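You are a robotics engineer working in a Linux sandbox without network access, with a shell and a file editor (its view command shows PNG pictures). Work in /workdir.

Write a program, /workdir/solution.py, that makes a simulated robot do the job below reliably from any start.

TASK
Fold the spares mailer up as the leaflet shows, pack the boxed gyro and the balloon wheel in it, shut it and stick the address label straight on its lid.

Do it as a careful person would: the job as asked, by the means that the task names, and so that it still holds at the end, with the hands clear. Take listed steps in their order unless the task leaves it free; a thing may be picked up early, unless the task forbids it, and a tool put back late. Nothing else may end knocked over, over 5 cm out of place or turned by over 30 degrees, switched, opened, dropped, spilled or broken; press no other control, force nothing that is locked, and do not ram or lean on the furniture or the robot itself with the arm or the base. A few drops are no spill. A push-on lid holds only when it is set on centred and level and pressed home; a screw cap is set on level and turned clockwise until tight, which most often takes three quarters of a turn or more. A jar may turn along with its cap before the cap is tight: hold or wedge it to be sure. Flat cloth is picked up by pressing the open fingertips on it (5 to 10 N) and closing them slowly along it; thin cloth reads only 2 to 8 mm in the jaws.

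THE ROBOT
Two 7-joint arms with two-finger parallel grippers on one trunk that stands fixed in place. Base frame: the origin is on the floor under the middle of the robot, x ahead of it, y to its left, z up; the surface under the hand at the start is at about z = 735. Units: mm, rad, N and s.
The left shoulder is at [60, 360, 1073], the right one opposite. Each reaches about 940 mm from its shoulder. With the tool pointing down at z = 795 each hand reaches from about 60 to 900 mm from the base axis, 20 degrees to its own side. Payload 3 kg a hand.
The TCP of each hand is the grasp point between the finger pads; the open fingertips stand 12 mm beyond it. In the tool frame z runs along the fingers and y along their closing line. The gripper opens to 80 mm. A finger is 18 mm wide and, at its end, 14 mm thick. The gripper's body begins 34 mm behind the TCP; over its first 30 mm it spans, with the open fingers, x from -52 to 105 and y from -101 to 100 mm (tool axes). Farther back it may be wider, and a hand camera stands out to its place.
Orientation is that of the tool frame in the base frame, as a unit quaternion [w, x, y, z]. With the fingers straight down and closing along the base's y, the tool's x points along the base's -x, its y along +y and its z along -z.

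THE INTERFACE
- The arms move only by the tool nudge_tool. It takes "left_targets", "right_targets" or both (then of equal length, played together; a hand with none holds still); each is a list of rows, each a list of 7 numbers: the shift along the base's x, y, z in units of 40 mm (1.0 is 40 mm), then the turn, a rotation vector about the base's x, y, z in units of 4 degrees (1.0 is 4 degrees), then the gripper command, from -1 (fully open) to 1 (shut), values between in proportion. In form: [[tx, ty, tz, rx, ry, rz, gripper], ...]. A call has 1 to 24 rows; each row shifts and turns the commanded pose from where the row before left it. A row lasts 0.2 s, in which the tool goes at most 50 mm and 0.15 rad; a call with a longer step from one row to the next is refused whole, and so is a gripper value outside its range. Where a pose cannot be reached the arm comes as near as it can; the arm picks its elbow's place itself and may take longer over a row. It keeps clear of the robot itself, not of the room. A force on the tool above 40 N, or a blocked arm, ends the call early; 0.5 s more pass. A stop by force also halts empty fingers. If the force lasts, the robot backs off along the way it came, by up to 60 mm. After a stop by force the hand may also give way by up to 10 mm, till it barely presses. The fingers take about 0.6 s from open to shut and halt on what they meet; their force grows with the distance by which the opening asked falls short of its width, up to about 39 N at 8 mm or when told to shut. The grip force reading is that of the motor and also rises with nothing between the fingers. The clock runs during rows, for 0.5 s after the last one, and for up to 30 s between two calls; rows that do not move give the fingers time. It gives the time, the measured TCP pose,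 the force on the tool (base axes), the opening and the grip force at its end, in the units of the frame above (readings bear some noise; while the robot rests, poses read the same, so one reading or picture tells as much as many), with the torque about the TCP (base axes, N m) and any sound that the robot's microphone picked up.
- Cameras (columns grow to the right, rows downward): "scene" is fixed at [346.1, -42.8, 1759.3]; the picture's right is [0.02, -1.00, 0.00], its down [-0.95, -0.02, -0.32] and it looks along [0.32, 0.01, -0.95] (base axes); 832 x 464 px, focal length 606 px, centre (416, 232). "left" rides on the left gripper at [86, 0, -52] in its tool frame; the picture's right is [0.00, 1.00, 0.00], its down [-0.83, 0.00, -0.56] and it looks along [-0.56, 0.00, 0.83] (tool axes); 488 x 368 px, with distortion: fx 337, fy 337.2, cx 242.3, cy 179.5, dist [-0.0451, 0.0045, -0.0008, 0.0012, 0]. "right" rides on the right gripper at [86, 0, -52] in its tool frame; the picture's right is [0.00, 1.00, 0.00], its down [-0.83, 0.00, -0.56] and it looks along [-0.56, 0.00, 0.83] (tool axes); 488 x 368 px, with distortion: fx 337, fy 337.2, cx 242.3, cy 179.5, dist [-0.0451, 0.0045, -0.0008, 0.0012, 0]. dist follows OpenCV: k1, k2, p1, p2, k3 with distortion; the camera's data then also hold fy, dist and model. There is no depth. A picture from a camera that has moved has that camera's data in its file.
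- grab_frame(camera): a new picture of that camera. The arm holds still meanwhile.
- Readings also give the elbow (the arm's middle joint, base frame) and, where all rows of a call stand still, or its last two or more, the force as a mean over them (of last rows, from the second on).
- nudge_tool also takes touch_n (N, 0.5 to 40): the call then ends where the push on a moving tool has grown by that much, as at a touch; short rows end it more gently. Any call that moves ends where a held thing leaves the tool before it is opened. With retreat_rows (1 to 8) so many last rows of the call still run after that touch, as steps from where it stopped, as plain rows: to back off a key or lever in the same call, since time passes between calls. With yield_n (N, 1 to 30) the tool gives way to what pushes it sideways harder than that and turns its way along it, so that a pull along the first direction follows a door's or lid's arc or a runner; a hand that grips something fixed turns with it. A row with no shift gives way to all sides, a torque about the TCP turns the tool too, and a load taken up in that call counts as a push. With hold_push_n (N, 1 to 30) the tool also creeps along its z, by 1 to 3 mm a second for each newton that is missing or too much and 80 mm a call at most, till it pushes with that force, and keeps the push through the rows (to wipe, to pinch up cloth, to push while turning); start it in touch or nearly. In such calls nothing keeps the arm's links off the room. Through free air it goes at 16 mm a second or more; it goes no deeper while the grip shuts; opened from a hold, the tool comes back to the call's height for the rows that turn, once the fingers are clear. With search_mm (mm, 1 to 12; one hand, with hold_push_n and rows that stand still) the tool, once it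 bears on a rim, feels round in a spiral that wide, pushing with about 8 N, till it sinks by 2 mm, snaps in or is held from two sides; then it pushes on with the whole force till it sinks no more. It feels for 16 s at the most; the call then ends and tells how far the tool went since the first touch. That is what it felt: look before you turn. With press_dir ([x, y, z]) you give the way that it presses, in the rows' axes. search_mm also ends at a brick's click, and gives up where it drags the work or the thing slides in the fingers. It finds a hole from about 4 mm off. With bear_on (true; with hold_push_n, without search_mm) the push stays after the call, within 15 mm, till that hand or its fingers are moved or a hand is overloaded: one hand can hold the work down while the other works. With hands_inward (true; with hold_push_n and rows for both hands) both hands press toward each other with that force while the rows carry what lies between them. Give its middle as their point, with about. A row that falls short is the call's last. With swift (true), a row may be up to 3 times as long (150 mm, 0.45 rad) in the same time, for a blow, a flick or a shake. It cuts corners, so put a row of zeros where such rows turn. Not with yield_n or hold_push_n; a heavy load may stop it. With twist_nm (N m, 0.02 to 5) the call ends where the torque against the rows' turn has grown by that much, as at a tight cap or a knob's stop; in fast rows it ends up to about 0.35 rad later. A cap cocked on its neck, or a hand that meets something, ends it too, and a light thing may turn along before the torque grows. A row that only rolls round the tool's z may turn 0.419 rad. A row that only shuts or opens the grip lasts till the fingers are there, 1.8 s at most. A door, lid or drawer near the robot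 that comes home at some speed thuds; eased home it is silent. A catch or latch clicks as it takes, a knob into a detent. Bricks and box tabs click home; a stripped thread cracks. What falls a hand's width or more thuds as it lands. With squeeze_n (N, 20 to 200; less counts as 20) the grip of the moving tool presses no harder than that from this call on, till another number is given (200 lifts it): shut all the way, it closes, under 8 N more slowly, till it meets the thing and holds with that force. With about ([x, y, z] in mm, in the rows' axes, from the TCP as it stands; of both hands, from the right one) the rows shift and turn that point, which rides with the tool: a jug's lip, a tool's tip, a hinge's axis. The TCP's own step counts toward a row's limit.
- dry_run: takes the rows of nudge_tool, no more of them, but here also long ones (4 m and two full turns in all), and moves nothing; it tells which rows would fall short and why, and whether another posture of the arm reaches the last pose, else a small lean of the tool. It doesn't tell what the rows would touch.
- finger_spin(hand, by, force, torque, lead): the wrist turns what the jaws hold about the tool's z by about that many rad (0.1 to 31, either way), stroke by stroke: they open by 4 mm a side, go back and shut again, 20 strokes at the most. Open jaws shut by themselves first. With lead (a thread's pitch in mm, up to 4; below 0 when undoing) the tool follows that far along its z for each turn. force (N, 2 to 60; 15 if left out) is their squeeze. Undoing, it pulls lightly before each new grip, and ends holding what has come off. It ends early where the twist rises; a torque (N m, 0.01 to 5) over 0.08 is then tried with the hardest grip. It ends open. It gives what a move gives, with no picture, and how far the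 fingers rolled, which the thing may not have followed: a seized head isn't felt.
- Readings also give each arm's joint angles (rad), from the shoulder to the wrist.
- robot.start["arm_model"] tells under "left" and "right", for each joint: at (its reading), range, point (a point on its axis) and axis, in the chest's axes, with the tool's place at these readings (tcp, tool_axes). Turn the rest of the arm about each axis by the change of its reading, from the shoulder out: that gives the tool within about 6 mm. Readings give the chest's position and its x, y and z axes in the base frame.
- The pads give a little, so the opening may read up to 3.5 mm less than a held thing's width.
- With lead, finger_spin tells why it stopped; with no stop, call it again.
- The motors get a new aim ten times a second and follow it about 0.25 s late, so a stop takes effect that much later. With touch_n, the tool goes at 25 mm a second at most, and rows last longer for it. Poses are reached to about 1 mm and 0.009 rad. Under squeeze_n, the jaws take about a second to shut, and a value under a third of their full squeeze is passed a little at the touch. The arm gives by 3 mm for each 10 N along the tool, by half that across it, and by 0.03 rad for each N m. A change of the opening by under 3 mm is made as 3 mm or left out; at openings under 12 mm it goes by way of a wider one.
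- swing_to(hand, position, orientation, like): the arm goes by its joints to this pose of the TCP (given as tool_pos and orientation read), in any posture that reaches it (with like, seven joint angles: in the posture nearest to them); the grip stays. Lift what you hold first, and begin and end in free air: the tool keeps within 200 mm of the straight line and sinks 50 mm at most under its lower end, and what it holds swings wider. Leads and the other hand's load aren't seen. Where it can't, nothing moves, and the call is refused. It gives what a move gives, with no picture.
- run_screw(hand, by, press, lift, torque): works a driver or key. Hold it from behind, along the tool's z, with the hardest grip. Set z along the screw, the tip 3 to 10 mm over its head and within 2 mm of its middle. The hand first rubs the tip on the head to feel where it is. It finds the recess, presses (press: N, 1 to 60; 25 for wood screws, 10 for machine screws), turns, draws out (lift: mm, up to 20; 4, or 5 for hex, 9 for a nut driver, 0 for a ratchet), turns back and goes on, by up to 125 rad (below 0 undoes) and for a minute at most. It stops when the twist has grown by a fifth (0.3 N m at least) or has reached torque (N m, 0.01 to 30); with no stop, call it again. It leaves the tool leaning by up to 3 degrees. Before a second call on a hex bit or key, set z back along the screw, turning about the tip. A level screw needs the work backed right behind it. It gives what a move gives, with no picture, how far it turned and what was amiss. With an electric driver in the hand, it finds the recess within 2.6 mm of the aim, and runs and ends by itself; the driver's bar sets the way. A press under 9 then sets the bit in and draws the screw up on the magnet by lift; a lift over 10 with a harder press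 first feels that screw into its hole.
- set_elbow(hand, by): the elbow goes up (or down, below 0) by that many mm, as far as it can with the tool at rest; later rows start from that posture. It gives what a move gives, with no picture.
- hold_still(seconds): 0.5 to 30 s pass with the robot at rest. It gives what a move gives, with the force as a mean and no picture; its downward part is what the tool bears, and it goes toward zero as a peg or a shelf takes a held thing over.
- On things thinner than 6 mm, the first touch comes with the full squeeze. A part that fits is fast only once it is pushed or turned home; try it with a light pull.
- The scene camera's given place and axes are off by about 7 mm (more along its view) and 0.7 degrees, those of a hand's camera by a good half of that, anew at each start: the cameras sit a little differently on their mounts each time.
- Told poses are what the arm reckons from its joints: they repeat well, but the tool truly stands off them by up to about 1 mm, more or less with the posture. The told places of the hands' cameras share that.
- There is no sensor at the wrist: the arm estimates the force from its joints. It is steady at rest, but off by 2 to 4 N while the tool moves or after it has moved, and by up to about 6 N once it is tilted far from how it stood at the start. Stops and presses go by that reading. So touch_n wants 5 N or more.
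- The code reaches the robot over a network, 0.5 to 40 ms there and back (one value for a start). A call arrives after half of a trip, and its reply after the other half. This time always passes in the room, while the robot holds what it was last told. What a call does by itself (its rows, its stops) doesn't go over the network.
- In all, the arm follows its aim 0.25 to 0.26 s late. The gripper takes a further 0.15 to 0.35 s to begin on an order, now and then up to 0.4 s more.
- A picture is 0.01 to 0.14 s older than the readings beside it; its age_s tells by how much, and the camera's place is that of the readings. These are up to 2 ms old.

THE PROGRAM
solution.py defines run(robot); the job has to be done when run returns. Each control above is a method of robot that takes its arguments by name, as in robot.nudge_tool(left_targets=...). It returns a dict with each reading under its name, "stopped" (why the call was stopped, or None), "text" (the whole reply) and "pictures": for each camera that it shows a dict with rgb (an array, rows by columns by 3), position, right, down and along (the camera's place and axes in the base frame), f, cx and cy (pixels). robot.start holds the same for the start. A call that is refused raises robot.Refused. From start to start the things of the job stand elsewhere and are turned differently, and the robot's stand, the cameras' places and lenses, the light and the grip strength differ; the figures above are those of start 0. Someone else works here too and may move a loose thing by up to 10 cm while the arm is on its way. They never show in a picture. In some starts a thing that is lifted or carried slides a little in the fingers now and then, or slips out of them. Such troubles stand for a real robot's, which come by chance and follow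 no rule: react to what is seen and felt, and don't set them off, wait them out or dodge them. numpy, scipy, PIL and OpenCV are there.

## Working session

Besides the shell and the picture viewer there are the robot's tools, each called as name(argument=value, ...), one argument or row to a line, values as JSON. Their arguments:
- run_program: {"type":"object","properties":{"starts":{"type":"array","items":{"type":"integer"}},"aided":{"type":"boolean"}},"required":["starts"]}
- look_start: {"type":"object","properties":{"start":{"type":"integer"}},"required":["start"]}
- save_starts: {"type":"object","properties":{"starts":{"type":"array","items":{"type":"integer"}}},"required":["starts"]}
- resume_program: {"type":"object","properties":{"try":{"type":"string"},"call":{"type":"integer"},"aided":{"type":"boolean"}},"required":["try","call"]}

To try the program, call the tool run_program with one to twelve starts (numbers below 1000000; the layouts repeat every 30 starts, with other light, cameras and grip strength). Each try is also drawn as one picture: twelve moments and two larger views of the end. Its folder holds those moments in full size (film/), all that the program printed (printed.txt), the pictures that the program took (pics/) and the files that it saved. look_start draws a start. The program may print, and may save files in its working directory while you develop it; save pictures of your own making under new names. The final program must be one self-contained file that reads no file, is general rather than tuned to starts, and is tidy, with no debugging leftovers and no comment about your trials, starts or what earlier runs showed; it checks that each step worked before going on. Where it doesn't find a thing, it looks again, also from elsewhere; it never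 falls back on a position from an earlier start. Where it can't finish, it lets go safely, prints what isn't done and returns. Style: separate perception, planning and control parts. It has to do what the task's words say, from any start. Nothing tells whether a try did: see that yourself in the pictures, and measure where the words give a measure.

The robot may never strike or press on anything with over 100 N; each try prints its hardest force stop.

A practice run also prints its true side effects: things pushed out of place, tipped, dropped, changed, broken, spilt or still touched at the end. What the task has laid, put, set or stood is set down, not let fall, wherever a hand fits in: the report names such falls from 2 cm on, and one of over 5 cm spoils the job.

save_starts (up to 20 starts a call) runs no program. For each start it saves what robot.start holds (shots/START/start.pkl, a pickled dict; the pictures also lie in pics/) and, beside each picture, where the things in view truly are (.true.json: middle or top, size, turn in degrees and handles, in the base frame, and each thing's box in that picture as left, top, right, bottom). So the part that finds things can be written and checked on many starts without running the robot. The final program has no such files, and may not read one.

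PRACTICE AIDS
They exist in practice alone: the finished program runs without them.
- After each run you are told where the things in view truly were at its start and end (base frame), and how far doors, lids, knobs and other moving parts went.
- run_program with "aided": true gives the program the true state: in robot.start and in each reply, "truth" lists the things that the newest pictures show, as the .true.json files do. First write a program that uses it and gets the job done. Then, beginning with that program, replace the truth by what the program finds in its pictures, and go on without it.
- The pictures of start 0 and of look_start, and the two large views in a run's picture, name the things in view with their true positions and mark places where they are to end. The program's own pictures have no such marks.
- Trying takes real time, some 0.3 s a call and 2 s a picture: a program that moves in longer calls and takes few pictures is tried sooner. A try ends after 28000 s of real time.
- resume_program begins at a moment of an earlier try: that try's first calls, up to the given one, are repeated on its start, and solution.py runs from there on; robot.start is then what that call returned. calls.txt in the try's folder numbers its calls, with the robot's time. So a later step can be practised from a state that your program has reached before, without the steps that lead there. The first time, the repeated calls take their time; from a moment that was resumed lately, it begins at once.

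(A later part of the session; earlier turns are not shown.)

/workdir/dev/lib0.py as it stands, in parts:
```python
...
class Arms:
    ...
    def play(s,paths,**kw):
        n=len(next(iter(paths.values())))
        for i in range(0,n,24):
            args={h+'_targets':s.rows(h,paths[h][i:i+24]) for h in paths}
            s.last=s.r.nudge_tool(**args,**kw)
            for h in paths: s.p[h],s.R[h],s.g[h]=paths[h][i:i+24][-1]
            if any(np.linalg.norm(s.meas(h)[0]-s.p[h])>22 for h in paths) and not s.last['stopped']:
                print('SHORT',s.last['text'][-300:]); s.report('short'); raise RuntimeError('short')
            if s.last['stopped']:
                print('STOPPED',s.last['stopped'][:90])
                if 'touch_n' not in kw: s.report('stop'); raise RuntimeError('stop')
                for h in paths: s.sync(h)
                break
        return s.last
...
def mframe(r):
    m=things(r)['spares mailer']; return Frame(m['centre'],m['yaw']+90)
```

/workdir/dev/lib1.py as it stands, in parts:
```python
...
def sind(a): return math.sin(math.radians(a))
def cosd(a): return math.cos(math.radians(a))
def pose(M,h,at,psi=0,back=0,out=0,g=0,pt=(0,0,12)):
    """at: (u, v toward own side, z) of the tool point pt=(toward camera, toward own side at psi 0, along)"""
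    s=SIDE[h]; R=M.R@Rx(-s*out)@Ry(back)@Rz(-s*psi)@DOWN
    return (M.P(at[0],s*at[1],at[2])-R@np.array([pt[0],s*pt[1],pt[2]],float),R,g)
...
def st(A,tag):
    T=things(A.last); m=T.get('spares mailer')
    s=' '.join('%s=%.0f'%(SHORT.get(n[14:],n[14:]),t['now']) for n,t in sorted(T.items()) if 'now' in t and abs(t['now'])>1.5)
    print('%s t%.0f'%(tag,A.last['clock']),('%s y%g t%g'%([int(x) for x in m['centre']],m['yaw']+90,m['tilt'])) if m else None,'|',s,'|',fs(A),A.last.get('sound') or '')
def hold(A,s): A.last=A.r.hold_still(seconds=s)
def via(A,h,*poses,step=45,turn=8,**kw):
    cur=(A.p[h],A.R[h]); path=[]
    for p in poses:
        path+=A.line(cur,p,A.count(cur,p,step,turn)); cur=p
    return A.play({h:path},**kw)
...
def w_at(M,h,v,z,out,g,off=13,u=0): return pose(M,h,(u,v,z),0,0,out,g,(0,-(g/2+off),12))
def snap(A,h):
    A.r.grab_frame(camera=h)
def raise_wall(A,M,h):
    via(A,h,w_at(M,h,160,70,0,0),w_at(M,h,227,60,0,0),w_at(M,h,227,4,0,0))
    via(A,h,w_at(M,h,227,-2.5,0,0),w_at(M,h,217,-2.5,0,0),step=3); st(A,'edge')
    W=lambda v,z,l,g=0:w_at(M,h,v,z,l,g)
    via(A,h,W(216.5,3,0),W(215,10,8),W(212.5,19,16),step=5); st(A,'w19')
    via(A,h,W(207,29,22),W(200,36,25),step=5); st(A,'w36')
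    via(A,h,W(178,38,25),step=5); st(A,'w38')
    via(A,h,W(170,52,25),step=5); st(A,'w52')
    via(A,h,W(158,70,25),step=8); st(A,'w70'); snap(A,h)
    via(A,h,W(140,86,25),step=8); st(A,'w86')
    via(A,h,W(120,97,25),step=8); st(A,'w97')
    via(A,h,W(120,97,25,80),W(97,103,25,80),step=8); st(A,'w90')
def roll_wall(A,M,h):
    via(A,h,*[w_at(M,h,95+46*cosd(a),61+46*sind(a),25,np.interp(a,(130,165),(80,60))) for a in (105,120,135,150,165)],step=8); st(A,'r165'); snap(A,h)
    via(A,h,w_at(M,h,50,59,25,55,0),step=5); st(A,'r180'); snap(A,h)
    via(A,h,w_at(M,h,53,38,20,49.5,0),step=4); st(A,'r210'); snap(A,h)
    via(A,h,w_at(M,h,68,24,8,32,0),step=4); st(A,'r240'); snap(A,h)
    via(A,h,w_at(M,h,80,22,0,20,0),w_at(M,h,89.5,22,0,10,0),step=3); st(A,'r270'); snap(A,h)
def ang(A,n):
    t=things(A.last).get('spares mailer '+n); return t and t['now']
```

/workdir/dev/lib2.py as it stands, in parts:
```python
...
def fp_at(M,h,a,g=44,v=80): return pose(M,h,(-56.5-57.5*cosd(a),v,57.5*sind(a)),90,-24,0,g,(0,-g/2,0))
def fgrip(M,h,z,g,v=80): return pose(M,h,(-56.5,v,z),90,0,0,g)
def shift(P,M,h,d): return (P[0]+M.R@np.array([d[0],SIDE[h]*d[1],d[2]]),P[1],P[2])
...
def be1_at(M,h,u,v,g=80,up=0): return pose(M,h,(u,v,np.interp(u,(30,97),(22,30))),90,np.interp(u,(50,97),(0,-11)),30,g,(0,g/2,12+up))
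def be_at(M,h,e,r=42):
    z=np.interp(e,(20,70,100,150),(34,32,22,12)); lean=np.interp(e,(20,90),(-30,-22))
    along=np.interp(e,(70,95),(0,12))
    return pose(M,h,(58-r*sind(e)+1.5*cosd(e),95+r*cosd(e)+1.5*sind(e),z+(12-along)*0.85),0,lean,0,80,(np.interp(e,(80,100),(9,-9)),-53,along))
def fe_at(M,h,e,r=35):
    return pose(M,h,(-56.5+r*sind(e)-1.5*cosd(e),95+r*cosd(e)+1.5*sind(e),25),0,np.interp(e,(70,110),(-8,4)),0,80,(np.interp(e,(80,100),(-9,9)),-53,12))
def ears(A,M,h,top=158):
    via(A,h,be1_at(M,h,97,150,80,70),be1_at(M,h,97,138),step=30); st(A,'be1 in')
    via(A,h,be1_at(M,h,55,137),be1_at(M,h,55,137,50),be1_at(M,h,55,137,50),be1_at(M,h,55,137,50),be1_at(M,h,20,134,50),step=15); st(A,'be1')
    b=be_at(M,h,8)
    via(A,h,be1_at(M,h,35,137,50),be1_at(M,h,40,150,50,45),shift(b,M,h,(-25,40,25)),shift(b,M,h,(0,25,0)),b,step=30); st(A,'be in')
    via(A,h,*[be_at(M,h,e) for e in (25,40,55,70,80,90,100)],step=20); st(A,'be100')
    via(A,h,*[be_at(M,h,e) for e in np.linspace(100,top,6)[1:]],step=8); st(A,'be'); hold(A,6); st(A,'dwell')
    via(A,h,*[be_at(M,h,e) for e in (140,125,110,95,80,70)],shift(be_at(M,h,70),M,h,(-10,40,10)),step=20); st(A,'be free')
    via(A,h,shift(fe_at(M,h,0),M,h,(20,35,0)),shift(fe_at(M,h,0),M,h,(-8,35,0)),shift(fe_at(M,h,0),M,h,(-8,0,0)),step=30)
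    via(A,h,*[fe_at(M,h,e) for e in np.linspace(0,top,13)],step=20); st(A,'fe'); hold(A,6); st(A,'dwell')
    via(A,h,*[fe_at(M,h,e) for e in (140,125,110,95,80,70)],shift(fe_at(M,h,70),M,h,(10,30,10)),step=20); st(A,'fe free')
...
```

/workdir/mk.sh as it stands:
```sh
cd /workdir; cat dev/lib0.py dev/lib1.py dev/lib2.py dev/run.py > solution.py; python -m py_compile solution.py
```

```bash
cd /workdir; sed -n '48,58p' runs/036_start0/calls.txt; python - <<'E'
s=open('dev/lib0.py').read()
s=s.replace("if 'touch_n' not in kw: s.report","if 'touch_n' not in kw and 'left the tool' not in s.last['stopped']: s.report")
open('dev/lib0.py','w').write(s)
s=open('dev/lib2.py').read()
s=s.replace("def be_at(M,h,e,r=42):\n    z=np.interp(e,(20,70,100,150),(34,32,22,12));","def be_at(M,h,e,r=42,z=None):\n    z=z or np.interp(e,(20,70,100,150),(34,32,22,12));")
s=s.replace("""    via(A,h,*[be_at(M,h,e) for e in (140,125,110,95,80,70)],shift(be_at(M,h,70),M,h,(-10,40,10)),step=20); st(A,'be free')
""","""    ears2(A,M,h,top)
def ears2(A,M,h,top=158):
    via(A,h,*[be_at(M,h,e,z=12) for e in (140,125,110,95)],shift(be_at(M,h,95,z=12),M,h,(-5,25,0)),step=12); st(A,'be free')
    via(A,h,shift(be_at(M,h,70),M,h,(-10,40,10)))
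""")
s+='''def roll_wall(A,M,h):
    via(A,h,*[w_at(M,h,95+46*cosd(a),61+46*sind(a),25,np.interp(a,(130,165),(80,60))) for a in (105,120,135,150,165)],w_at(M,h,50,59,25,55,0),step=10); st(A,'r180')
    via(A,h,w_at(M,h,53,38,20,49.5,0),w_at(M,h,68,24,8,32,0),step=5); st(A,'r240')
    via(A,h,w_at(M,h,80,22,0,20,0),w_at(M,h,87,22,0,14,0),step=3); st(A,'r270')
    W=lambda z,g:pose(M,h,(0,94.5,z),0,0,0,g)
    for z in (14,10,7,4):
        via(A,h,W(z,14),step=1.5); st(A,'z%d'%z)
        if A.last[h+'_wrist_force'][2]>27 or A.last.get('sound'): break
    via(A,h,W(z,0)); hold(A,1); st(A,'shut'); print(A.last[h+'_gripper_width'])
    via(A,h,W(z,30)); st(A,'open')
    via(A,h,W(30,80),W(90,80)); st(A,'up'); snap(A,h)
'''
open('dev/lib2.py','w').write(s)
E
cat > dev/run.py <<'E'
def run(robot):
    A=Arms(robot); M=mframe(robot.start)
    h='right'; A.g['left']=0
    try:
        ears2(A,M,h); M=mframe(A.last)
        raise_wall(A,M,h); roll_wall(A,M,h)
    except RuntimeError as e: st(A,'ERR')
E
sh mk.sh
```

```text
48 106.9 s nudge_tool
49 111.0 s nudge_tool
50 112.9 s nudge_tool
51 115.4 s nudge_tool
52 122.0 s hold_still
53 124.5 s nudge_tool
54 126.2 s nudge_tool
55 129.4 s nudge_tool
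56 135.9 s hold_still
57 138.1 s nudge_tool
58 139.8 s nudge_tool
```

resume_program(
  try="runs/036_start0",
  call=52,
  aided=true,
)

```text
start 0: the program ran to its end; ended at 173 s after 29 calls; force stops 0; side effects: pc box front is still touched; picture: runs/038_start0/film.png
truly, at the start (base frame, mm): spares mailer middle [619.0, -6.0, 748.0], turned -90.0 degrees; boxed gyro middle [763.0, 316.0, 755.0], turned 56.0 degrees; spares mailer inside top [623.0, -6.0, 750.0], turned -90.0 degrees; balloon wheel middle [590.0, 272.0, 755.0], turned -167.0 degrees; address label middle [707.0, -350.0, 822.0], turned -90.0 degrees; spares mailer right front ear middle [535.0, -126.0, 748.0], turned to -0.0 degrees (shut 90.0, open 0.0); spares mailer right wall top middle [620.0, -166.0, 748.0], turned to -0.0 degrees (shut 90.0, open 0.0); spares mailer right outer wall middle [620.0, -134.0, 748.0], turned to 0.0 degrees (shut 90.0, open 0.0); spares mailer right inner wall middle [620.0, -198.0, 748.0], turned to -0.0 degrees (shut 90.0, open 0.0); spares mailer right back ear middle [704.0, -125.0, 748.0], turned to 0.0 degrees (shut 90.0, open 0.0); spares mailer front wall middle [533.0, -7.0, 748.0], turned to 0.0 degrees (shut 90.0, open 0.0); spares mailer back wall middle [704.0, -5.0, 748.0], turned to -0.0 degrees (shut 90.0, open 0.0); spares mailer left inner wall middle [617.0, 186.0, 748.0], turned to -0.0 degrees (shut 90.0, open 0.0); black project board middle [702.0, -5.0, 741.0], turned -90.0 degrees; spares mailer left front ear middle [533.0, 113.0, 748.0], turned to -0.0 degrees (shut 90.0, open 0.0); spares mailer left wall top middle [617.0, 154.0, 748.0], turned to -0.0 degrees (shut 90.0, open 0.0)
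truly, at the end (base frame, mm): spares mailer middle [593.0, 0.0, 749.0], turned -94.0 degrees; boxed gyro middle [763.0, 316.0, 755.0], turned 56.0 degrees; spares mailer inside top [597.0, 0.0, 750.0], turned -94.0 degrees; balloon wheel middle [590.0, 272.0, 755.0], turned -167.0 degrees; address label middle [707.0, -350.0, 822.0], turned -90.0 degrees; spares mailer right inner wall middle [586.0, -107.0, 810.0], turned to 71.9 degrees (shut 90.0, open 0.0); spares mailer right wall top middle [584.0, -134.0, 798.0], turned to 37.8 degrees (shut 90.0, open 0.0); spares mailer front wall middle [536.0, 4.0, 778.0], turned to 88.4 degrees (shut 90.0, open 0.0); spares mailer right front ear middle [555.0, -93.0, 777.0], turned to 89.3 degrees (shut 90.0, open 0.0); spares mailer right outer wall middle [585.0, -116.0, 772.0], turned to 51.6 degrees (shut 90.0, open 0.0); spares mailer left outer wall middle [603.0, 127.0, 749.0], turned to 0.4 degrees (shut 90.0, open 0.0); spares mailer right lid wing middle [675.0, -114.0, 855.0], turned to 1.3 degrees (shut 90.0, open 0.0); spares mailer lid middle [682.0, -6.0, 854.0], turned to -23.3 degrees (shut 90.0, open 0.0); spares mailer back wall middle [653.0, -4.0, 778.0], turned to 84.4 degrees (shut 90.0, open 0.0); spares mailer left inner wall middle [607.0, 191.0, 749.0], turned to 0.0 degrees (shut 90.0, open 0.0); spares mailer left back ear middle [674.0, 111.0, 775.0], turned to -32.6 degrees (shut 90.0, open 0.0)
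truly, parts that move: spares mailer right front ear turns from 90 (shut) to 0 (open) degrees: -0 at the start, -0 to 161.3 on the way, 89.3 at the end; spares mailer right wall top turns from 90 (shut) to 0 (open) degrees: -0 at the start, -0 to 70.3 on the way, 37.8 at the end; spares mailer right outer wall turns from 90 (shut) to 0 (open) degrees: 0 at the start, 0 to 90.5 on the way, 51.6 at the end; spares mailer right inner wall turns from 90 (shut) to 0 (open) degrees: -0 at the start, -0 to 133.6 on the way, 71.9 at the end; spares mailer right back ear turns from 90 (shut) to 0 (open) degrees: 0 at the start, -25.3 to 162.3 on the way, 86.5 at the end; spares mailer front wall turns from 90 (shut) to 0 (open) degrees: 0 at the start, 0 to 90.1 on the way, 88.4 at the end; spares mailer back wall turns from 90 (shut) to 0 (open) degrees: -0 at the start, -0 to 93.3 on the way, 84.4 at the end; spares mailer left inner wall turns from 90 (shut) to 0 (open) degrees: -0 at the start, -0 to -0 on the way, 0 at the end
 t0 | B=84 F=89 RBe=95 RFe=94 Ri=6 Ro=3 Rt=7 | l F[0, 4, 12] e[1, 0, 0] r F[-2, -7, 1] e[1, -3, -1] 
w36 t145 [593, 1, 748] y-4 t0 | B=84 F=89 RBe=95 RFe=94 Ri=27 Rt=16 | l F[-1, 4, 14] e[1, 0, 0] r F[-1, -4, 2] e[1, -2, 0] 
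w38 t147 [593, 1, 748] y-4 t0 | B=84 F=89 RBe=95 RFe=94 Ri=48 Rt=17 | l F[0, 4, 12] e[1, 0, 0] r F[0, -5, 2] e[0, -2, 0] 
w52 t148 [593, 1, 748] y-4 t0 | B=84 F=89 RBe=95 RFe=94 Ri=50 Ro=11 Rt=16 | l F[-1, 4, 12] e[1, 0, 0] r F[1, -3, 1] e[0, 0, -1] 
w70 t149 [593, 1, 748] y-4 t0 | B=84 F=89 RBe=95 RFe=94 Ri=45 Ro=27 Rt=15 | l F[0, 3, 11] e[1, 0, 0] r F[0, -2, 1] e[0, 0, -1] 
w86 t151 [593, 1, 748] y-4 t0 | B=84 F=89 RBe=95 RFe=94 Ri=39 Ro=45 Rt=12 | l F[-1, 3, 12] e[1, 0, 0] r F[0, -1, 2] e[0, 0, -1] 
w97 t152 [593, 1, 748] y-4 t0 | B=84 F=89 RBe=95 RFe=94 Ri=35 Ro=60 Rt=10 | l F[0, 3, 10] e[0, 0, 0] r F[-1, -1, 2] e[0, 0, -1] 
w90 t154 [593, 1, 748] y-4 t0 | B=84 F=89 RBe=95 RFe=94 Ri=36 Ro=72 Rt=10 | l F[-1, 3, 12] e[0, 0, 0] r F[-1, -2, 2] e[0, 0, 0] 
r180 t157 [593, 1, 748] y-4 t0 | B=84 F=89 lid=-23 RBe=95 RFe=94 Ri=82 Ro=90 Rt=17 | l F[0, 2, 10] e[0, 0, 0] r F[-1, -2, 3] e[1, 0, 0] 
STOPPED stopped in row 6 (right hand): the held thing left the tool; the commanded pose is now the
r240 t159 [594, 2, 749] y-4 t0 | B=84 F=89 RBe=90 RFe=92 Ri=134 Ro=90 Rt=14 | l F[-1, -2, 2] e[1, 1, 0] r F[-1, 0, 1] e[0, 0, 0] 
r270 t161 [593, 0, 749] y-4 t0 | B=84 F=89 RBe=90 RFe=90 Ri=128 Ro=90 Rt=40 | l F[0, -5, 2] e[1, 0, 0] r F[-1, 2, 0] e[0, 2, 0] 
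z14 t162 [593, 0, 748] y-4 t0 | B=84 F=89 RBe=90 RFe=90 Ri=124 Ro=90 Rt=48 | l F[1, -4, 1] e[0, 0, 0] r F[-2, 2, 6] e[0, 1, 3] 
STOPPED stopped in row 1 (right hand): the held thing left the tool; the commanded pose is now the
z10 t164 [593, 0, 749] y-4 t0 | B=84 F=89 RBe=90 RFe=90 Ri=124 Ro=90 Rt=48 | l F[1, -1, 1] e[0, 0, 0] r F[0, -1, 1] e[0, 0, 0] 
z7 t165 [593, 0, 749] y-4 t0 | B=84 F=89 RBe=90 RFe=90 Ri=116 Ro=90 Rt=56 | l F[2, -2, 1] e[0, 0, 0] r F[-9, -3, 22] e[1, 1, 9] 
z4 t166 [593, 0, 749] y-4 t0 | B=84 F=89 RBe=90 RFe=90 Ri=110 Ro=90 Rt=63 | l F[2, -2, 1] e[0, 0, 0] r F[-8, -1, 27] e[1, 1, 12] 
shut t169 [594, 1, 749] y-4 t0 | B=84 F=88 RBe=90 RFe=90 Ri=110 Ro=90 Rt=70 | l F[2, 1, 2] e[0, 0, 0] r F[-9, -7, 28] e[2, 0, 11] 
9.0
open t171 [594, 0, 749] y-4 t0 | B=84 F=88 RBe=89 RFe=89 Ri=104 Ro=89 Rt=61 | l F[0, 0, 1] e[0, 0, 0] r F[-1, -1, 3] e[2, 0, 12] 
up t173 [593, 0, 749] y-4 t0 | B=84 F=88 lid=-23 RBe=86 RFe=89 Ri=72 Ro=52 Rt=38 | l F[0, 0, 3] e[0, -1, 0] r F[0, -1, -1] e[1, 0, 0]
```

```bash
cd /workdir; cat > dev/run.py <<'E'
def run(robot):
    A=Arms(robot); M=mframe(robot.start)
    h='right'; A.g['left']=0
    def s2(t): print(t,'B',ang(A,'back wall'),'e',ang(A,'right back ear'),np.round(A.last[h+'_wrist_force']))
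    try:
        s2('0')
        for e in (150,140,130,120,110,100,90): via(A,h,be_at(M,h,e,z=12),step=8); s2(e)
        via(A,h,shift(be_at(M,h,90,z=12),M,h,(-5,25,0))); s2('out')
        T=lambda u,z:pose(M,h,(u,93,z),0,-20,0,0,(0,0,12))
        via(A,h,shift(be_at(M,h,70),M,h,(-10,30,40)),T(24,75),T(24,62)); s2('above')
        for u,z in ((24,59),(23,57),(21,55),(19,53),(17,52)): via(A,h,T(u,z),step=2); s2((u,z))
        hold(A,6); s2('dwell')
        via(A,h,T(15,70),step=4); s2('off'); hold(A,5); s2('later')
        via(A,h,T(5,90))
        ears3(A,M,h)
        raise_wall(A,M,h); roll_wall(A,M,h)
    except RuntimeError as e: st(A,'ERR')
E
python - <<'E'
s=open('dev/lib2.py').read()
s=s.replace("""    via(A,h,shift(be_at(M,h,70),M,h,(-10,40,10)))
""","""    via(A,h,shift(be_at(M,h,70),M,h,(-10,40,10))); ears3(A,M,h,top)
def ears3(A,M,h,top=158):
    via(A,h,shift(fe_at(M,h,0),M,h,(40,35,55)))
""")
s+='''def raise_wall(A,M,h):
    W=lambda v,z,l,g=0:w_at(M,h,v,z,l,g)
    via(A,h,W(160,70,0),W(227,60,0),W(227,4,0))
    via(A,h,W(227,-2.5,0),W(217,-2.5,0),step=3)
    via(A,h,W(216.5,3,0),W(215,10,8),W(212.5,19,16),W(207,29,22),W(200,36,25),W(178,38,25),W(170,52,25),step=5); st(A,'w52')
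    via(A,h,W(158,70,25),W(140,86,25),W(120,97,25),step=10)
    via(A,h,W(120,97,25,80),W(97,103,25,80),step=8); st(A,'w90')
'''
open('dev/lib2.py','w').write(s)
E
sh mk.sh
```

```text
(no output)
```

resume_program(
  try="runs/036_start0",
  call=52,
  aided=true,
)

```text
start 0: the program ran to its end; ended at 194 s after 40 calls; force stops 0; side effects: pc box front is still touched; picture: runs/039_start0/film.png
truly, at the start (base frame, mm): spares mailer middle [619.0, -6.0, 748.0], turned -90.0 degrees; boxed gyro middle [763.0, 316.0, 755.0], turned 56.0 degrees; spares mailer inside top [623.0, -6.0, 750.0], turned -90.0 degrees; balloon wheel middle [590.0, 272.0, 755.0], turned -167.0 degrees; address label middle [707.0, -350.0, 822.0], turned -90.0 degrees; spares mailer right front ear middle [535.0, -126.0, 748.0], turned to -0.0 degrees (shut 90.0, open 0.0); spares mailer right wall top middle [620.0, -166.0, 748.0], turned to -0.0 degrees (shut 90.0, open 0.0); spares mailer right outer wall middle [620.0, -134.0, 748.0], turned to 0.0 degrees (shut 90.0, open 0.0); spares mailer right inner wall middle [620.0, -198.0, 748.0], turned to -0.0 degrees (shut 90.0, open 0.0); spares mailer right back ear middle [704.0, -125.0, 748.0], turned to 0.0 degrees (shut 90.0, open 0.0); spares mailer front wall middle [533.0, -7.0, 748.0], turned to 0.0 degrees (shut 90.0, open 0.0); spares mailer back wall middle [704.0, -5.0, 748.0], turned to -0.0 degrees (shut 90.0, open 0.0); spares mailer left inner wall middle [617.0, 186.0, 748.0], turned to -0.0 degrees (shut 90.0, open 0.0); black project board middle [702.0, -5.0, 741.0], turned -90.0 degrees; spares mailer left front ear middle [533.0, 113.0, 748.0], turned to -0.0 degrees (shut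 90.0, open 0.0); spares mailer left wall top middle [617.0, 154.0, 748.0], turned to -0.0 degrees (shut 90.0, open 0.0)
truly, at the end (base frame, mm): spares mailer middle [593.0, 0.0, 749.0], turned -94.0 degrees; boxed gyro middle [763.0, 316.0, 755.0], turned 56.0 degrees; spares mailer inside top [597.0, 0.0, 750.0], turned -94.0 degrees; balloon wheel middle [590.0, 272.0, 755.0], turned -167.0 degrees; address label middle [707.0, -350.0, 822.0], turned -90.0 degrees; spares mailer right inner wall middle [586.0, -108.0, 813.0], turned to 69.9 degrees (shut 90.0, open 0.0); spares mailer left front ear middle [545.0, 124.0, 777.0], turned to 0.1 degrees (shut 90.0, open 0.0); spares mailer right wall top middle [584.0, -134.0, 798.0], turned to 35.0 degrees (shut 90.0, open 0.0); spares mailer right front ear middle [554.0, -92.0, 778.0], turned to 89.9 degrees (shut 90.0, open 0.0); spares mailer front wall middle [536.0, 4.0, 778.0], turned to 88.3 degrees (shut 90.0, open 0.0); spares mailer right outer wall middle [585.0, -116.0, 772.0], turned to 51.7 degrees (shut 90.0, open 0.0); spares mailer left outer wall middle [602.0, 127.0, 749.0], turned to 0.2 degrees (shut 90.0, open 0.0); spares mailer right lid wing middle [679.0, -115.0, 854.0], turned to 1.2 degrees (shut 90.0, open 0.0); spares mailer left wall top middle [604.0, 159.0, 749.0], turned to -0.0 degrees (shut 90.0, open 0.0); spares mailer lid middle [686.0, -7.0, 853.0], turned to -23.3 degrees (shut 90.0, open 0.0); spares mailer back wall middle [654.0, -4.0, 777.0], turned to 82.3 degrees (shut 90.0, open 0.0)
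truly, parts that move: spares mailer right front ear turns from 90 (shut) to 0 (open) degrees: -0 at the start, -0 to 158.8 on the way, 89.9 at the end; spares mailer right wall top turns from 90 (shut) to 0 (open) degrees: -0 at the start, -0 to 65.2 on the way, 35 at the end; spares mailer right outer wall turns from 90 (shut) to 0 (open) degrees: 0 at the start, 0 to 90.5 on the way, 51.7 at the end; spares mailer right inner wall turns from 90 (shut) to 0 (open) degrees: -0 at the start, -0 to 129.7 on the way, 69.9 at the end; spares mailer right back ear turns from 90 (shut) to 0 (open) degrees: 0 at the start, 0 to 161.5 on the way, 87 at the end; spares mailer front wall turns from 90 (shut) to 0 (open) degrees: 0 at the start, 0 to 89.9 on the way, 88.3 at the end; spares mailer back wall turns from 90 (shut) to 0 (open) degrees: -0 at the start, -0 to 86.6 on the way, 82.3 at the end; spares mailer left inner wall turns from 90 (shut) to 0 (open) degrees: -0 at the start, -0 to -0 on the way, 0 at the end
e e 105.3 [-1. -0.  0.]
90 B None e 103.7 [-0. -2. -1.]
out B None e 95.0 [-1. -0.  1.]
above B 80.2 e 94.9 [-1. -0.  1.]
(24, 59) B 80.2 e 94.9 [-1. -0.  0.]
(23, 57) B 80.2 e 94.9 [ 0. -1.  0.]
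(21, 55) B 80.2 e 94.9 [ 1. -2.  0.]
(19, 53) B 80.2 e 94.9 [ 1. -0.  0.]
(17, 52) B 80.2 e 94.9 [ 0. -2.  1.]
dwell B 80.2 e 94.9 [ 0. -2.  1.]
off B 80.2 e 94.9 [ 1. -2. -0.]
later B 80.2 e 94.9 [ 1. -2. -0.]
fe t155 [593, 0, 748] y-4 t0 | F=89 LBe=-33 RBe=95 RFe=159 | l F[0, 0, 10] e[0, 0, 0] r F[1, 0, 1] e[0, 0, 0] 
dwell t162 [592, 0, 749] y-4 t0 | F=89 LBe=-33 RBe=95 RFe=157 | l F[-1, 0, 11] e[0, 0, 0] r F[1, 0, 2] e[0, 0, 0] 
fe free t164 [592, 0, 749] y-4 t0 | F=89 LBe=-33 RBe=95 RFe=92 | l F[-2, 0, 11] e[0, 0, 0] r F[1, -1, 1] e[0, 0, -1] 
w52 t172 [592, 1, 748] y-4 t0 | F=90 RBe=95 RFe=92 Ri=47 Ro=11 Rt=19 | l F[-2, 5, 12] e[0, 1, -1] r F[0, -4, 2] e[1, -1, 0] 
w90 t176 [592, 1, 748] y-4 t0 | F=89 RBe=95 RFe=92 Ri=32 Ro=73 Rt=12 | l F[-2, 3, 11] e[0, 0, 0] r F[0, -2, 0] e[0, 0, 0] 
r180 t179 [592, 1, 748] y-4 t0 | B=80 F=89 RBe=95 RFe=92 Ri=77 Ro=90 Rt=21 | l F[0, 0, 8] e[0, 0, 0] r F[-1, -2, 3] e[0, 0, -1] 
STOPPED stopped in row 6 (right hand): the held thing left the tool; the commanded pose is now the
r240 t182 [593, 1, 749] y-4 t0 | B=80 F=89 RBe=90 RFe=92 Ri=130 Ro=90 Rt=17 | l F[0, 1, 1] e[0, 0, 0] r F[-1, 1, 1] e[0, 0, 0] 
STOPPED stopped in row 4 (right hand): the held thing left the tool; the commanded pose is now the
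r270 t183 [593, 0, 749] y-4 t0 | B=81 F=89 RBe=90 RFe=90 Ri=123 Ro=90 Rt=49 | l F[0, -1, 2] e[0, -1, 0] r F[-1, 2, -1] e[0, 0, 0] 
z14 t185 [593, 0, 749] y-4 t0 | B=81 F=89 RBe=90 RFe=90 Ri=122 Ro=90 Rt=52 | l F[0, 1, 0] e[0, -1, 0] r F[-2, 0, 6] e[0, 1, 3] 
z10 t186 [593, 0, 749] y-4 t0 | B=81 F=89 RBe=90 RFe=90 Ri=121 Ro=90 Rt=53 | l F[1, 0, 0] e[0, -1, 0] r F[-4, 0, 15] e[0, 1, 7] 
z7 t187 [593, 0, 749] y-4 t0 | B=81 F=88 RBe=90 RFe=90 Ri=118 Ro=90 Rt=56 | l F[1, 0, 0] e[0, -1, 0] r F[-7, -2, 21] e[1, 1, 10] 
z4 t188 [593, 0, 749] y-4 t0 | B=82 F=88 RBe=90 RFe=90 Ri=113 Ro=90 Rt=61 | l F[2, 0, 0] e[0, -1, 0] r F[-9, -2, 26] e[1, 1, 12] 
shut t191 [593, 1, 749] y-4 t0 | B=82 F=88 RBe=90 RFe=90 Ri=115 Ro=90 Rt=65 | l F[2, 2, 0] e[0, 0, 0] r F[-7, -5, 26] e[1, -1, 12] 
9.0
open t193 [593, 0, 749] y-4 t0 | B=82 F=88 RBe=90 RFe=90 Ri=105 Ro=90 Rt=62 | l F[0, 0, 0] e[0, -1, 0] r F[-3, -1, 3] e[2, -1, 12] 
up t194 [593, 0, 749] y-4 t0 | F=88 lid=-23 RBe=87 RFe=90 Ri=70 Ro=52 Rt=35 | l F[0, 1, 1] e[0, -1, 0] r F[0, 0, 0] e[-1, -1, 0]
```

```bash
cd /workdir; head -9 runs/039_start0/printed.txt | cut -c1-170; sed -n '52,72p' runs/039_start0/calls.txt | tr '\n' ';'
```

```text
0 B 86.6 e 161.5 [-0. -2.  1.]
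150 B 86.6 e 151.4 [ 0. -1. -0.]
140 B 85.9 e 142.0 [-0. -1. -1.]
130 B 85.5 e 132.7 [-0. -1.  1.]
120 B None e 121.9 [-1. -1.  0.]
110 B None e 113.2 [ 0. -1.  0.]
100 B None e 105.3 [-1. -0.  0.]
90 B None e 103.7 [-0. -2. -1.]
out B None e 95.0 [-1. -0.  1.]
52 122.0 s hold_still;53 122.7 s nudge_tool;54 123.4 s nudge_tool;55 124.2 s nudge_tool;56 124.9 s nudge_tool;57 125.6 s nudge_tool;58 126.3 s nudge_tool;59 127.3 s nudge_tool;60 128.1 s nudge_tool;61 129.9 s nudge_tool;62 130.8 s nudge_tool;63 131.7 s nudge_tool;64 132.7 s nudge_tool;65 133.6 s nudge_tool;66 134.5 s nudge_tool;67 141.0 s hold_still;68 142.6 s nudge_tool;69 148.1 s hold_still;70 148.8 s nudge_tool;71 150.5 s nudge_tool;72 152.0 s nudge_tool;
```

```bash
cd /workdir
cat >> dev/lib2.py <<'E'
def nudge_b(A,M,h):
    T=lambda u,z:pose(M,h,(u,93,z),0,-15,0,0,(9,0,12))
    via(A,h,T(30,80),T(33,64)); via(A,h,T(32,56),T(16,52),T(13,52),step=2); st(A,'nudged')
    via(A,h,T(12,62),step=4); via(A,h,T(0,85)); st(A,'off')
E
cat > dev/run.py <<'E'
def run(robot):
    A=Arms(robot); M=mframe(robot.start)
    h='right'; A.g['left']=0
    try:
        via(A,h,shift(be_at(M,h,70),M,h,(-10,30,40)))
        nudge_b(A,M,h)
        ears3(A,M,h)
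        raise_wall(A,M,h); roll_wall(A,M,h)
    except RuntimeError as e: st(A,'ERR')
E
sh mk.sh
```

```text
(no output)
```

resume_program(
  try="runs/039_start0",
  call=60,
  aided=true,
)

```text
start 0: the program ran to its end; ended at 154 s after 12 calls; force stops 1, the hardest at 40 N; side effects: pb parcel is still touched; pc box front is still touched; picture: runs/040_start0/film.png
truly, at the start (base frame, mm): spares mailer middle [619.0, -6.0, 748.0], turned -90.0 degrees; boxed gyro middle [763.0, 316.0, 755.0], turned 56.0 degrees; spares mailer inside top [623.0, -6.0, 750.0], turned -90.0 degrees; balloon wheel middle [590.0, 272.0, 755.0], turned -167.0 degrees; address label middle [707.0, -350.0, 822.0], turned -90.0 degrees; spares mailer right front ear middle [535.0, -126.0, 748.0], turned to -0.0 degrees (shut 90.0, open 0.0); spares mailer right wall top middle [620.0, -166.0, 748.0], turned to -0.0 degrees (shut 90.0, open 0.0); spares mailer right outer wall middle [620.0, -134.0, 748.0], turned to 0.0 degrees (shut 90.0, open 0.0); spares mailer right inner wall middle [620.0, -198.0, 748.0], turned to -0.0 degrees (shut 90.0, open 0.0); spares mailer right back ear middle [704.0, -125.0, 748.0], turned to 0.0 degrees (shut 90.0, open 0.0); spares mailer front wall middle [533.0, -7.0, 748.0], turned to 0.0 degrees (shut 90.0, open 0.0); spares mailer back wall middle [704.0, -5.0, 748.0], turned to -0.0 degrees (shut 90.0, open 0.0); spares mailer left inner wall middle [617.0, 186.0, 748.0], turned to -0.0 degrees (shut 90.0, open 0.0); black project board middle [702.0, -5.0, 741.0], turned -90.0 degrees; spares mailer left front ear middle [533.0, 113.0, 748.0], turned to -0.0 degrees (shut 90.0, open 0.0); spares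 mailer left wall top middle [617.0, 154.0, 748.0], turned to -0.0 degrees (shut 90.0, open 0.0)
truly, at the end (base frame, mm): spares mailer middle [592.0, -1.0, 749.0], turned -94.0 degrees; boxed gyro middle [763.0, 316.0, 755.0], turned 56.0 degrees; spares mailer inside top [596.0, -1.0, 750.0], turned -94.0 degrees; balloon wheel middle [590.0, 272.0, 755.0], turned -167.0 degrees; address label middle [707.0, -350.0, 822.0], turned -90.0 degrees; spares mailer left front ear middle [544.0, 123.0, 777.0], turned to 0.1 degrees (shut 90.0, open 0.0); spares mailer right inner wall middle [578.0, -192.0, 749.0], turned to -0.0 degrees (shut 90.0, open 0.0); spares mailer front wall middle [535.0, 4.0, 778.0], turned to 88.7 degrees (shut 90.0, open 0.0); spares mailer right wall top middle [580.0, -160.0, 749.0], turned to 0.4 degrees (shut 90.0, open 0.0); spares mailer left outer wall middle [602.0, 126.0, 749.0], turned to 0.2 degrees (shut 90.0, open 0.0); spares mailer left wall top middle [604.0, 159.0, 749.0], turned to -0.0 degrees (shut 90.0, open 0.0); spares mailer right outer wall middle [583.0, -128.0, 749.0], turned to 0.0 degrees (shut 90.0, open 0.0); spares mailer left inner wall middle [607.0, 190.0, 749.0], turned to 0.0 degrees (shut 90.0, open 0.0); spares mailer left back ear middle [673.0, 109.0, 775.0], turned to -32.6 degrees (shut 90.0, open 0.0); spares mailer back wall middle [651.0, -5.0, 778.0], turned to 85.3 degrees (shut 90.0, open 0.0); spares mailer right front ear middle [553.0, -92.0, 777.0], turned to 92.0 degrees (shut 90.0, open 0.0)
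truly, parts that move: spares mailer right front ear turns from 90 (shut) to 0 (open) degrees: -0 at the start, -0 to 160.2 on the way, 92 at the end; spares mailer right wall top turns from 90 (shut) to 0 (open) degrees: -0 at the start, -0 to 0.4 on the way, 0.4 at the end; spares mailer right outer wall turns from 90 (shut) to 0 (open) degrees: 0 at the start, 0 to 0.1 on the way, 0 at the end; spares mailer right inner wall turns from 90 (shut) to 0 (open) degrees: -0 at the start, -0 to -0 on the way, -0 at the end; spares mailer right back ear turns from 90 (shut) to 0 (open) degrees: 0 at the start, 0 to 161.5 on the way, 93.1 at the end; spares mailer front wall turns from 90 (shut) to 0 (open) degrees: 0 at the start, 0 to 89.9 on the way, 88.7 at the end; spares mailer back wall turns from 90 (shut) to 0 (open) degrees: -0 at the start, -0 to 86.6 on the way, 85.3 at the end; spares mailer left inner wall turns from 90 (shut) to 0 (open) degrees: -0 at the start, -0 to -0 on the way, 0 at the end
nudged t134 [592, 0, 749] y-4 t0 | B=86 F=90 RBe=93 | l F[-3, 0, 12] e[0, 0, 0] r F[0, -1, 0] e[0, -1, 0] 
off t136 [592, 0, 748] y-4 t0 | B=86 F=90 lid=-23 RBe=93 | l F[-3, 1, 12] e[0, 0, 0] r F[0, -1, 0] e[0, -1, 0] 
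fe t142 [593, 1, 748] y-4 t0 | F=89 LBe=-33 RBe=93 RFe=160 | l F[-1, 4, 10] e[0, 0, 0] r F[1, -1, 0] e[-1, -1, 0] 
dwell t149 [592, 0, 749] y-4 t0 | F=89 LBe=-33 RBe=93 RFe=157 | l F[-1, 1, 10] e[0, 0, 0] r F[1, -1, 0] e[-1, -1, 0] 
fe free t151 [592, 0, 748] y-4 t0 | F=89 LBe=-33 RBe=93 RFe=92 | l F[0, 1, 10] e[0, -1, 0] r F[-1, 0, 0] e[-1, 0, 0] 
STOPPED stopped in row 5 (right hand): the force on the tool passed its limit at 40 N (the reading
stop left p [541.3  81.7 791.8] err [-0.2 -0.7  0.2] aerr 0.5 F [0.1, -0.5, 1.2] w 2.5 q [0.042, 0.571, 0.445, 2.161, -0.52, 0.504, -0.757]
stop right p [ 574.6 -239.7  759.4] err [ -1.4 -10.3   1.4] aerr 0.3 F [-0.8, -1.8, 1.4] w 0.0 q [0.892, 0.67, -0.581, 2.199, 0.801, 0.494, -0.257]
ERR t154 [592, -1, 749] y-4 t0 | B=85 F=89 LBe=-33 RFe=92 | l F[0, 0, 1] e[0, -1, 0] r F[-1, -2, 1] e[-1, -10, 1]
```

```bash
cd /workdir; python - <<'E'
s=open('dev/lib2.py').read()
s=s.replace("via(A,h,T(30,80),T(33,64)); via(A,h,T(32,56),T(16,52),T(13,52),step=2); st(A,'nudged')\n    via(A,h,T(12,62),step=4)","via(A,h,T(34,80),T(39,64)); via(A,h,T(38,56.5),T(26,51.5),T(22,51.5),step=2); st(A,'nudged')\n    via(A,h,T(21,62),step=4)")
s=s.replace("W(227,-2.5,0),W(217,-2.5,0),step=3)","W(227,-2,0),W(217,-2,0),step=1.7)")
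s=s.replace("def fgrip(M,h,z,g,v=80): return pose(M,h,(-56.5,v,z),90,0,0,g)","def fgrip(M,h,z,g,v=80): return pose(M,h,(-56.5+z*0.03,v,z),90,2,0,g)")
open('dev/lib2.py','w').write(s)
E
sh mk.sh
```

```text
(no output)
```

resume_program(
  try="runs/039_start0",
  call=60,
  aided=true,
)

```text
start 0: the program ran to its end; ended at 182 s after 27 calls; force stops 0; side effects: pc box front is still touched; picture: runs/041_start0/film.png
truly, at the start (base frame, mm): spares mailer middle [619.0, -6.0, 748.0], turned -90.0 degrees; boxed gyro middle [763.0, 316.0, 755.0], turned 56.0 degrees; spares mailer inside top [623.0, -6.0, 750.0], turned -90.0 degrees; balloon wheel middle [590.0, 272.0, 755.0], turned -167.0 degrees; address label middle [707.0, -350.0, 822.0], turned -90.0 degrees; spares mailer right front ear middle [535.0, -126.0, 748.0], turned to -0.0 degrees (shut 90.0, open 0.0); spares mailer right wall top middle [620.0, -166.0, 748.0], turned to -0.0 degrees (shut 90.0, open 0.0); spares mailer right outer wall middle [620.0, -134.0, 748.0], turned to 0.0 degrees (shut 90.0, open 0.0); spares mailer right inner wall middle [620.0, -198.0, 748.0], turned to -0.0 degrees (shut 90.0, open 0.0); spares mailer right back ear middle [704.0, -125.0, 748.0], turned to 0.0 degrees (shut 90.0, open 0.0); spares mailer front wall middle [533.0, -7.0, 748.0], turned to 0.0 degrees (shut 90.0, open 0.0); spares mailer back wall middle [704.0, -5.0, 748.0], turned to -0.0 degrees (shut 90.0, open 0.0); spares mailer left inner wall middle [617.0, 186.0, 748.0], turned to -0.0 degrees (shut 90.0, open 0.0); black project board middle [702.0, -5.0, 741.0], turned -90.0 degrees; spares mailer left front ear middle [533.0, 113.0, 748.0], turned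 to -0.0 degrees (shut 90.0, open 0.0); spares mailer left wall top middle [617.0, 154.0, 748.0], turned to -0.0 degrees (shut 90.0, open 0.0)
truly, at the end (base frame, mm): spares mailer middle [593.0, 0.0, 749.0], turned -94.0 degrees; boxed gyro middle [763.0, 316.0, 755.0], turned 56.0 degrees; spares mailer inside top [597.0, 0.0, 750.0], turned -94.0 degrees; balloon wheel middle [590.0, 272.0, 755.0], turned -167.0 degrees; address label middle [707.0, -350.0, 822.0], turned -90.0 degrees; spares mailer right inner wall middle [586.0, -105.0, 809.0], turned to 59.7 degrees (shut 90.0, open 0.0); spares mailer left front ear middle [545.0, 124.0, 776.0], turned to 0.1 degrees (shut 90.0, open 0.0); spares mailer right wall top middle [584.0, -133.0, 797.0], turned to 52.3 degrees (shut 90.0, open 0.0); spares mailer front wall middle [536.0, 5.0, 778.0], turned to 88.9 degrees (shut 90.0, open 0.0); spares mailer right front ear middle [554.0, -93.0, 777.0], turned to 88.5 degrees (shut 90.0, open 0.0); spares mailer right outer wall middle [585.0, -116.0, 771.0], turned to 50.9 degrees (shut 90.0, open 0.0); spares mailer right lid wing middle [667.0, -113.0, 857.0], turned to 1.3 degrees (shut 90.0, open 0.0); spares mailer left outer wall middle [602.0, 128.0, 749.0], turned to 0.3 degrees (shut 90.0, open 0.0); spares mailer left wall top middle [604.0, 160.0, 749.0], turned to -0.0 degrees (shut 90.0, open 0.0); spares mailer lid middle [675.0, -5.0, 856.0], turned to -23.3 degrees (shut 90.0, open 0.0); spares mailer back wall middle [650.0, -4.0, 778.0], turned to 88.1 degrees (shut 90.0, open 0.0)
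truly, parts that move: spares mailer right front ear turns from 90 (shut) to 0 (open) degrees: -0 at the start, -0 to 159.3 on the way, 88.5 at the end; spares mailer right wall top turns from 90 (shut) to 0 (open) degrees: -0 at the start, -0 to 98.6 on the way, 52.3 at the end; spares mailer right outer wall turns from 90 (shut) to 0 (open) degrees: 0 at the start, 0 to 90.5 on the way, 50.9 at the end; spares mailer right inner wall turns from 90 (shut) to 0 (open) degrees: -0 at the start, -0 to 99 on the way, 59.7 at the end; spares mailer right back ear turns from 90 (shut) to 0 (open) degrees: 0 at the start, 0 to 95 on the way, 88.4 at the end; spares mailer front wall turns from 90 (shut) to 0 (open) degrees: 0 at the start, 0 to 89.7 on the way, 88.9 at the end; spares mailer back wall turns from 90 (shut) to 0 (open) degrees: -0 at the start, -0 to 92.4 on the way, 88.1 at the end; spares mailer left inner wall turns from 90 (shut) to 0 (open) degrees: -0 at the start, -0 to -0 on the way, 0 at the end
nudged t134 [592, 0, 748] y-4 t0 | B=92 F=90 lid=-23 RBe=95 | l F[-3, 1, 15] e[0, 0, 0] r F[0, -1, 2] e[0, -1, 0] 
off t136 [592, 0, 749] y-4 t0 | B=90 F=90 lid=-23 RBe=95 | l F[-2, 1, 12] e[0, 0, 0] r F[0, 0, 0] e[1, -1, -1] 
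fe t142 [593, 0, 748] y-4 t0 | F=89 LBe=-33 RBe=95 RFe=159 | l F[-2, 2, 10] e[0, 0, 0] r F[2, -1, -1] e[1, 0, 0] 
dwell t149 [592, 0, 748] y-4 t0 | F=89 LBe=-33 RBe=95 RFe=157 | l F[-2, 3, 12] e[0, 0, 0] r F[2, -1, 0] e[1, -1, -1] 
fe free t151 [592, 0, 748] y-4 t0 | F=89 LBe=-33 RBe=95 RFe=92 | l F[-2, 3, 11] e[0, 0, 0] r F[0, 1, 0] e[0, 0, -1] 
w52 t159 [593, 1, 748] y-4 t0 | F=90 LBe=-33 RBe=95 RFe=92 Ri=38 Ro=11 Rt=26 | l F[0, 3, 12] e[0, 1, 0] r F[-1, -2, 2] e[1, -1, 0] 
w90 t164 [593, 1, 749] y-4 t0 | F=89 LBe=-33 RBe=95 RFe=92 Ri=25 Ro=74 Rt=17 | l F[0, 2, 11] e[0, 0, 0] r F[0, -2, 1] e[0, 0, 0] 
r180 t167 [592, 0, 749] y-4 t0 | B=89 F=89 RBe=95 RFe=92 Ri=39 Ro=90 Rt=56 | l F[-1, 1, 12] e[0, 0, 0] r F[0, -1, 3] e[0, 0, 0] 
STOPPED stopped in row 6 (right hand): the held thing left the tool; the commanded pose is now the
r240 t169 [593, 0, 749] y-4 t0 | B=89 F=89 RBe=93 RFe=91 Ri=48 Ro=90 Rt=99 | l F[0, -1, 0] e[0, 0, 0] r F[1, 1, 2] e[0, 0, 0] 
r270 t171 [593, -1, 749] y-4 t0 | B=88 F=89 RBe=89 RFe=89 Ri=84 Ro=89 Rt=83 | l F[0, -4, 0] e[0, -1, 0] r F[-2, 5, 4] e[1, 2, 2] 
z14 t173 [593, -1, 748] y-4 t0 | B=88 F=89 RBe=89 RFe=89 Ri=84 Ro=89 Rt=83 | l F[1, -4, 0] e[0, -1, 0] r F[-8, 2, 22] e[1, 2, 10] 
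z10 t175 [593, -1, 748] y-4 t0 | B=88 F=89 RBe=89 RFe=89 Ri=94 Ro=89 Rt=76 | l F[1, -3, 0] e[0, -1, 0] r F[-2, 3, 15] e[2, 2, 8] 
z7 t176 [593, -1, 748] y-4 t0 | B=88 F=89 RBe=90 RFe=90 Ri=95 Ro=89 Rt=76 | l F[0, -3, 0] e[0, -1, 0] r F[-2, 3, 16] e[2, 2, 8] 
z4 t177 [593, -1, 748] y-4 t0 | B=88 F=89 RBe=90 RFe=90 Ri=95 Ro=89 Rt=76 | l F[1, -3, 0] e[0, -1, 0] r F[-4, 3, 23] e[2, 2, 10] 
shut t179 [593, -1, 748] y-4 t0 | B=88 F=89 RBe=90 RFe=90 Ri=99 Ro=89 Rt=74 | l F[2, -3, 0] e[0, -1, 0] r F[-5, 0, 24] e[2, 1, 11] 
14.8
open t181 [593, 0, 749] y-4 t0 | B=88 F=89 RBe=89 RFe=89 Ri=94 Ro=89 Rt=71 | l F[1, -1, 1] e[0, 0, 0] r F[0, 2, 0] e[2, 1, 12] 
up t182 [593, 0, 749] y-4 t0 | F=89 lid=-23 RBe=88 RFe=88 Ri=60 Ro=51 Rt=52 | l F[1, 0, 2] e[0, 0, 0] r F[0, -1, 0] e[0, -1, 0]
```

```bash
cd /workdir; tail -16 runs/041_start0/calls.txt | tr '\n' ';'; cat > dev/run.py <<'E'
def run(robot):
    A=Arms(robot); M=mframe(robot.start)
    h='right'; A.g['left']=0
    W=lambda z,g,v=94.5:pose(M,h,(0,v,z),0,0,0,g)
    w=lambda:print('   w',A.last[h+'_gripper_width'],A.last[h+'_finger_force'])
    try:
        via(A,h,W(19,20,91),step=2); st(A,'low'); w()
        via(A,h,W(19,0,93)); hold(A,2); st(A,'pinch'); w()
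        via(A,h,W(22,0,94.5),step=1.5); hold(A,1); st(A,'lift'); w()
        via(A,h,W(20,13)); st(A,'ease'); w()
        for z in (14,10,7,4):
            via(A,h,W(z,13),step=1.5); st(A,'z%d'%z)
            if A.last[h+'_wrist_force'][2]>27 or A.last.get('sound'): break
        via(A,h,W(z,0)); hold(A,1); st(A,'shut'); w()
        via(A,h,W(z,30)); st(A,'open')
        via(A,h,W(30,80),W(90,80)); st(A,'up'); snap(A,h)
    except RuntimeError as e: st(A,'ERR')
E
sh mk.sh
```

```text
72 155.1 s nudge_tool;73 159.4 s nudge_tool;74 161.8 s nudge_tool;75 164.1 s nudge_tool;76 167.0 s nudge_tool;77 169.3 s nudge_tool;78 171.3 s nudge_tool;79 173.1 s nudge_tool;80 174.8 s nudge_tool;81 175.8 s nudge_tool;82 176.7 s nudge_tool;83 177.6 s nudge_tool;84 179.2 s hold_still;85 181.2 s nudge_tool;86 182.3 s nudge_tool;87 182.3 s grab_frame;
```

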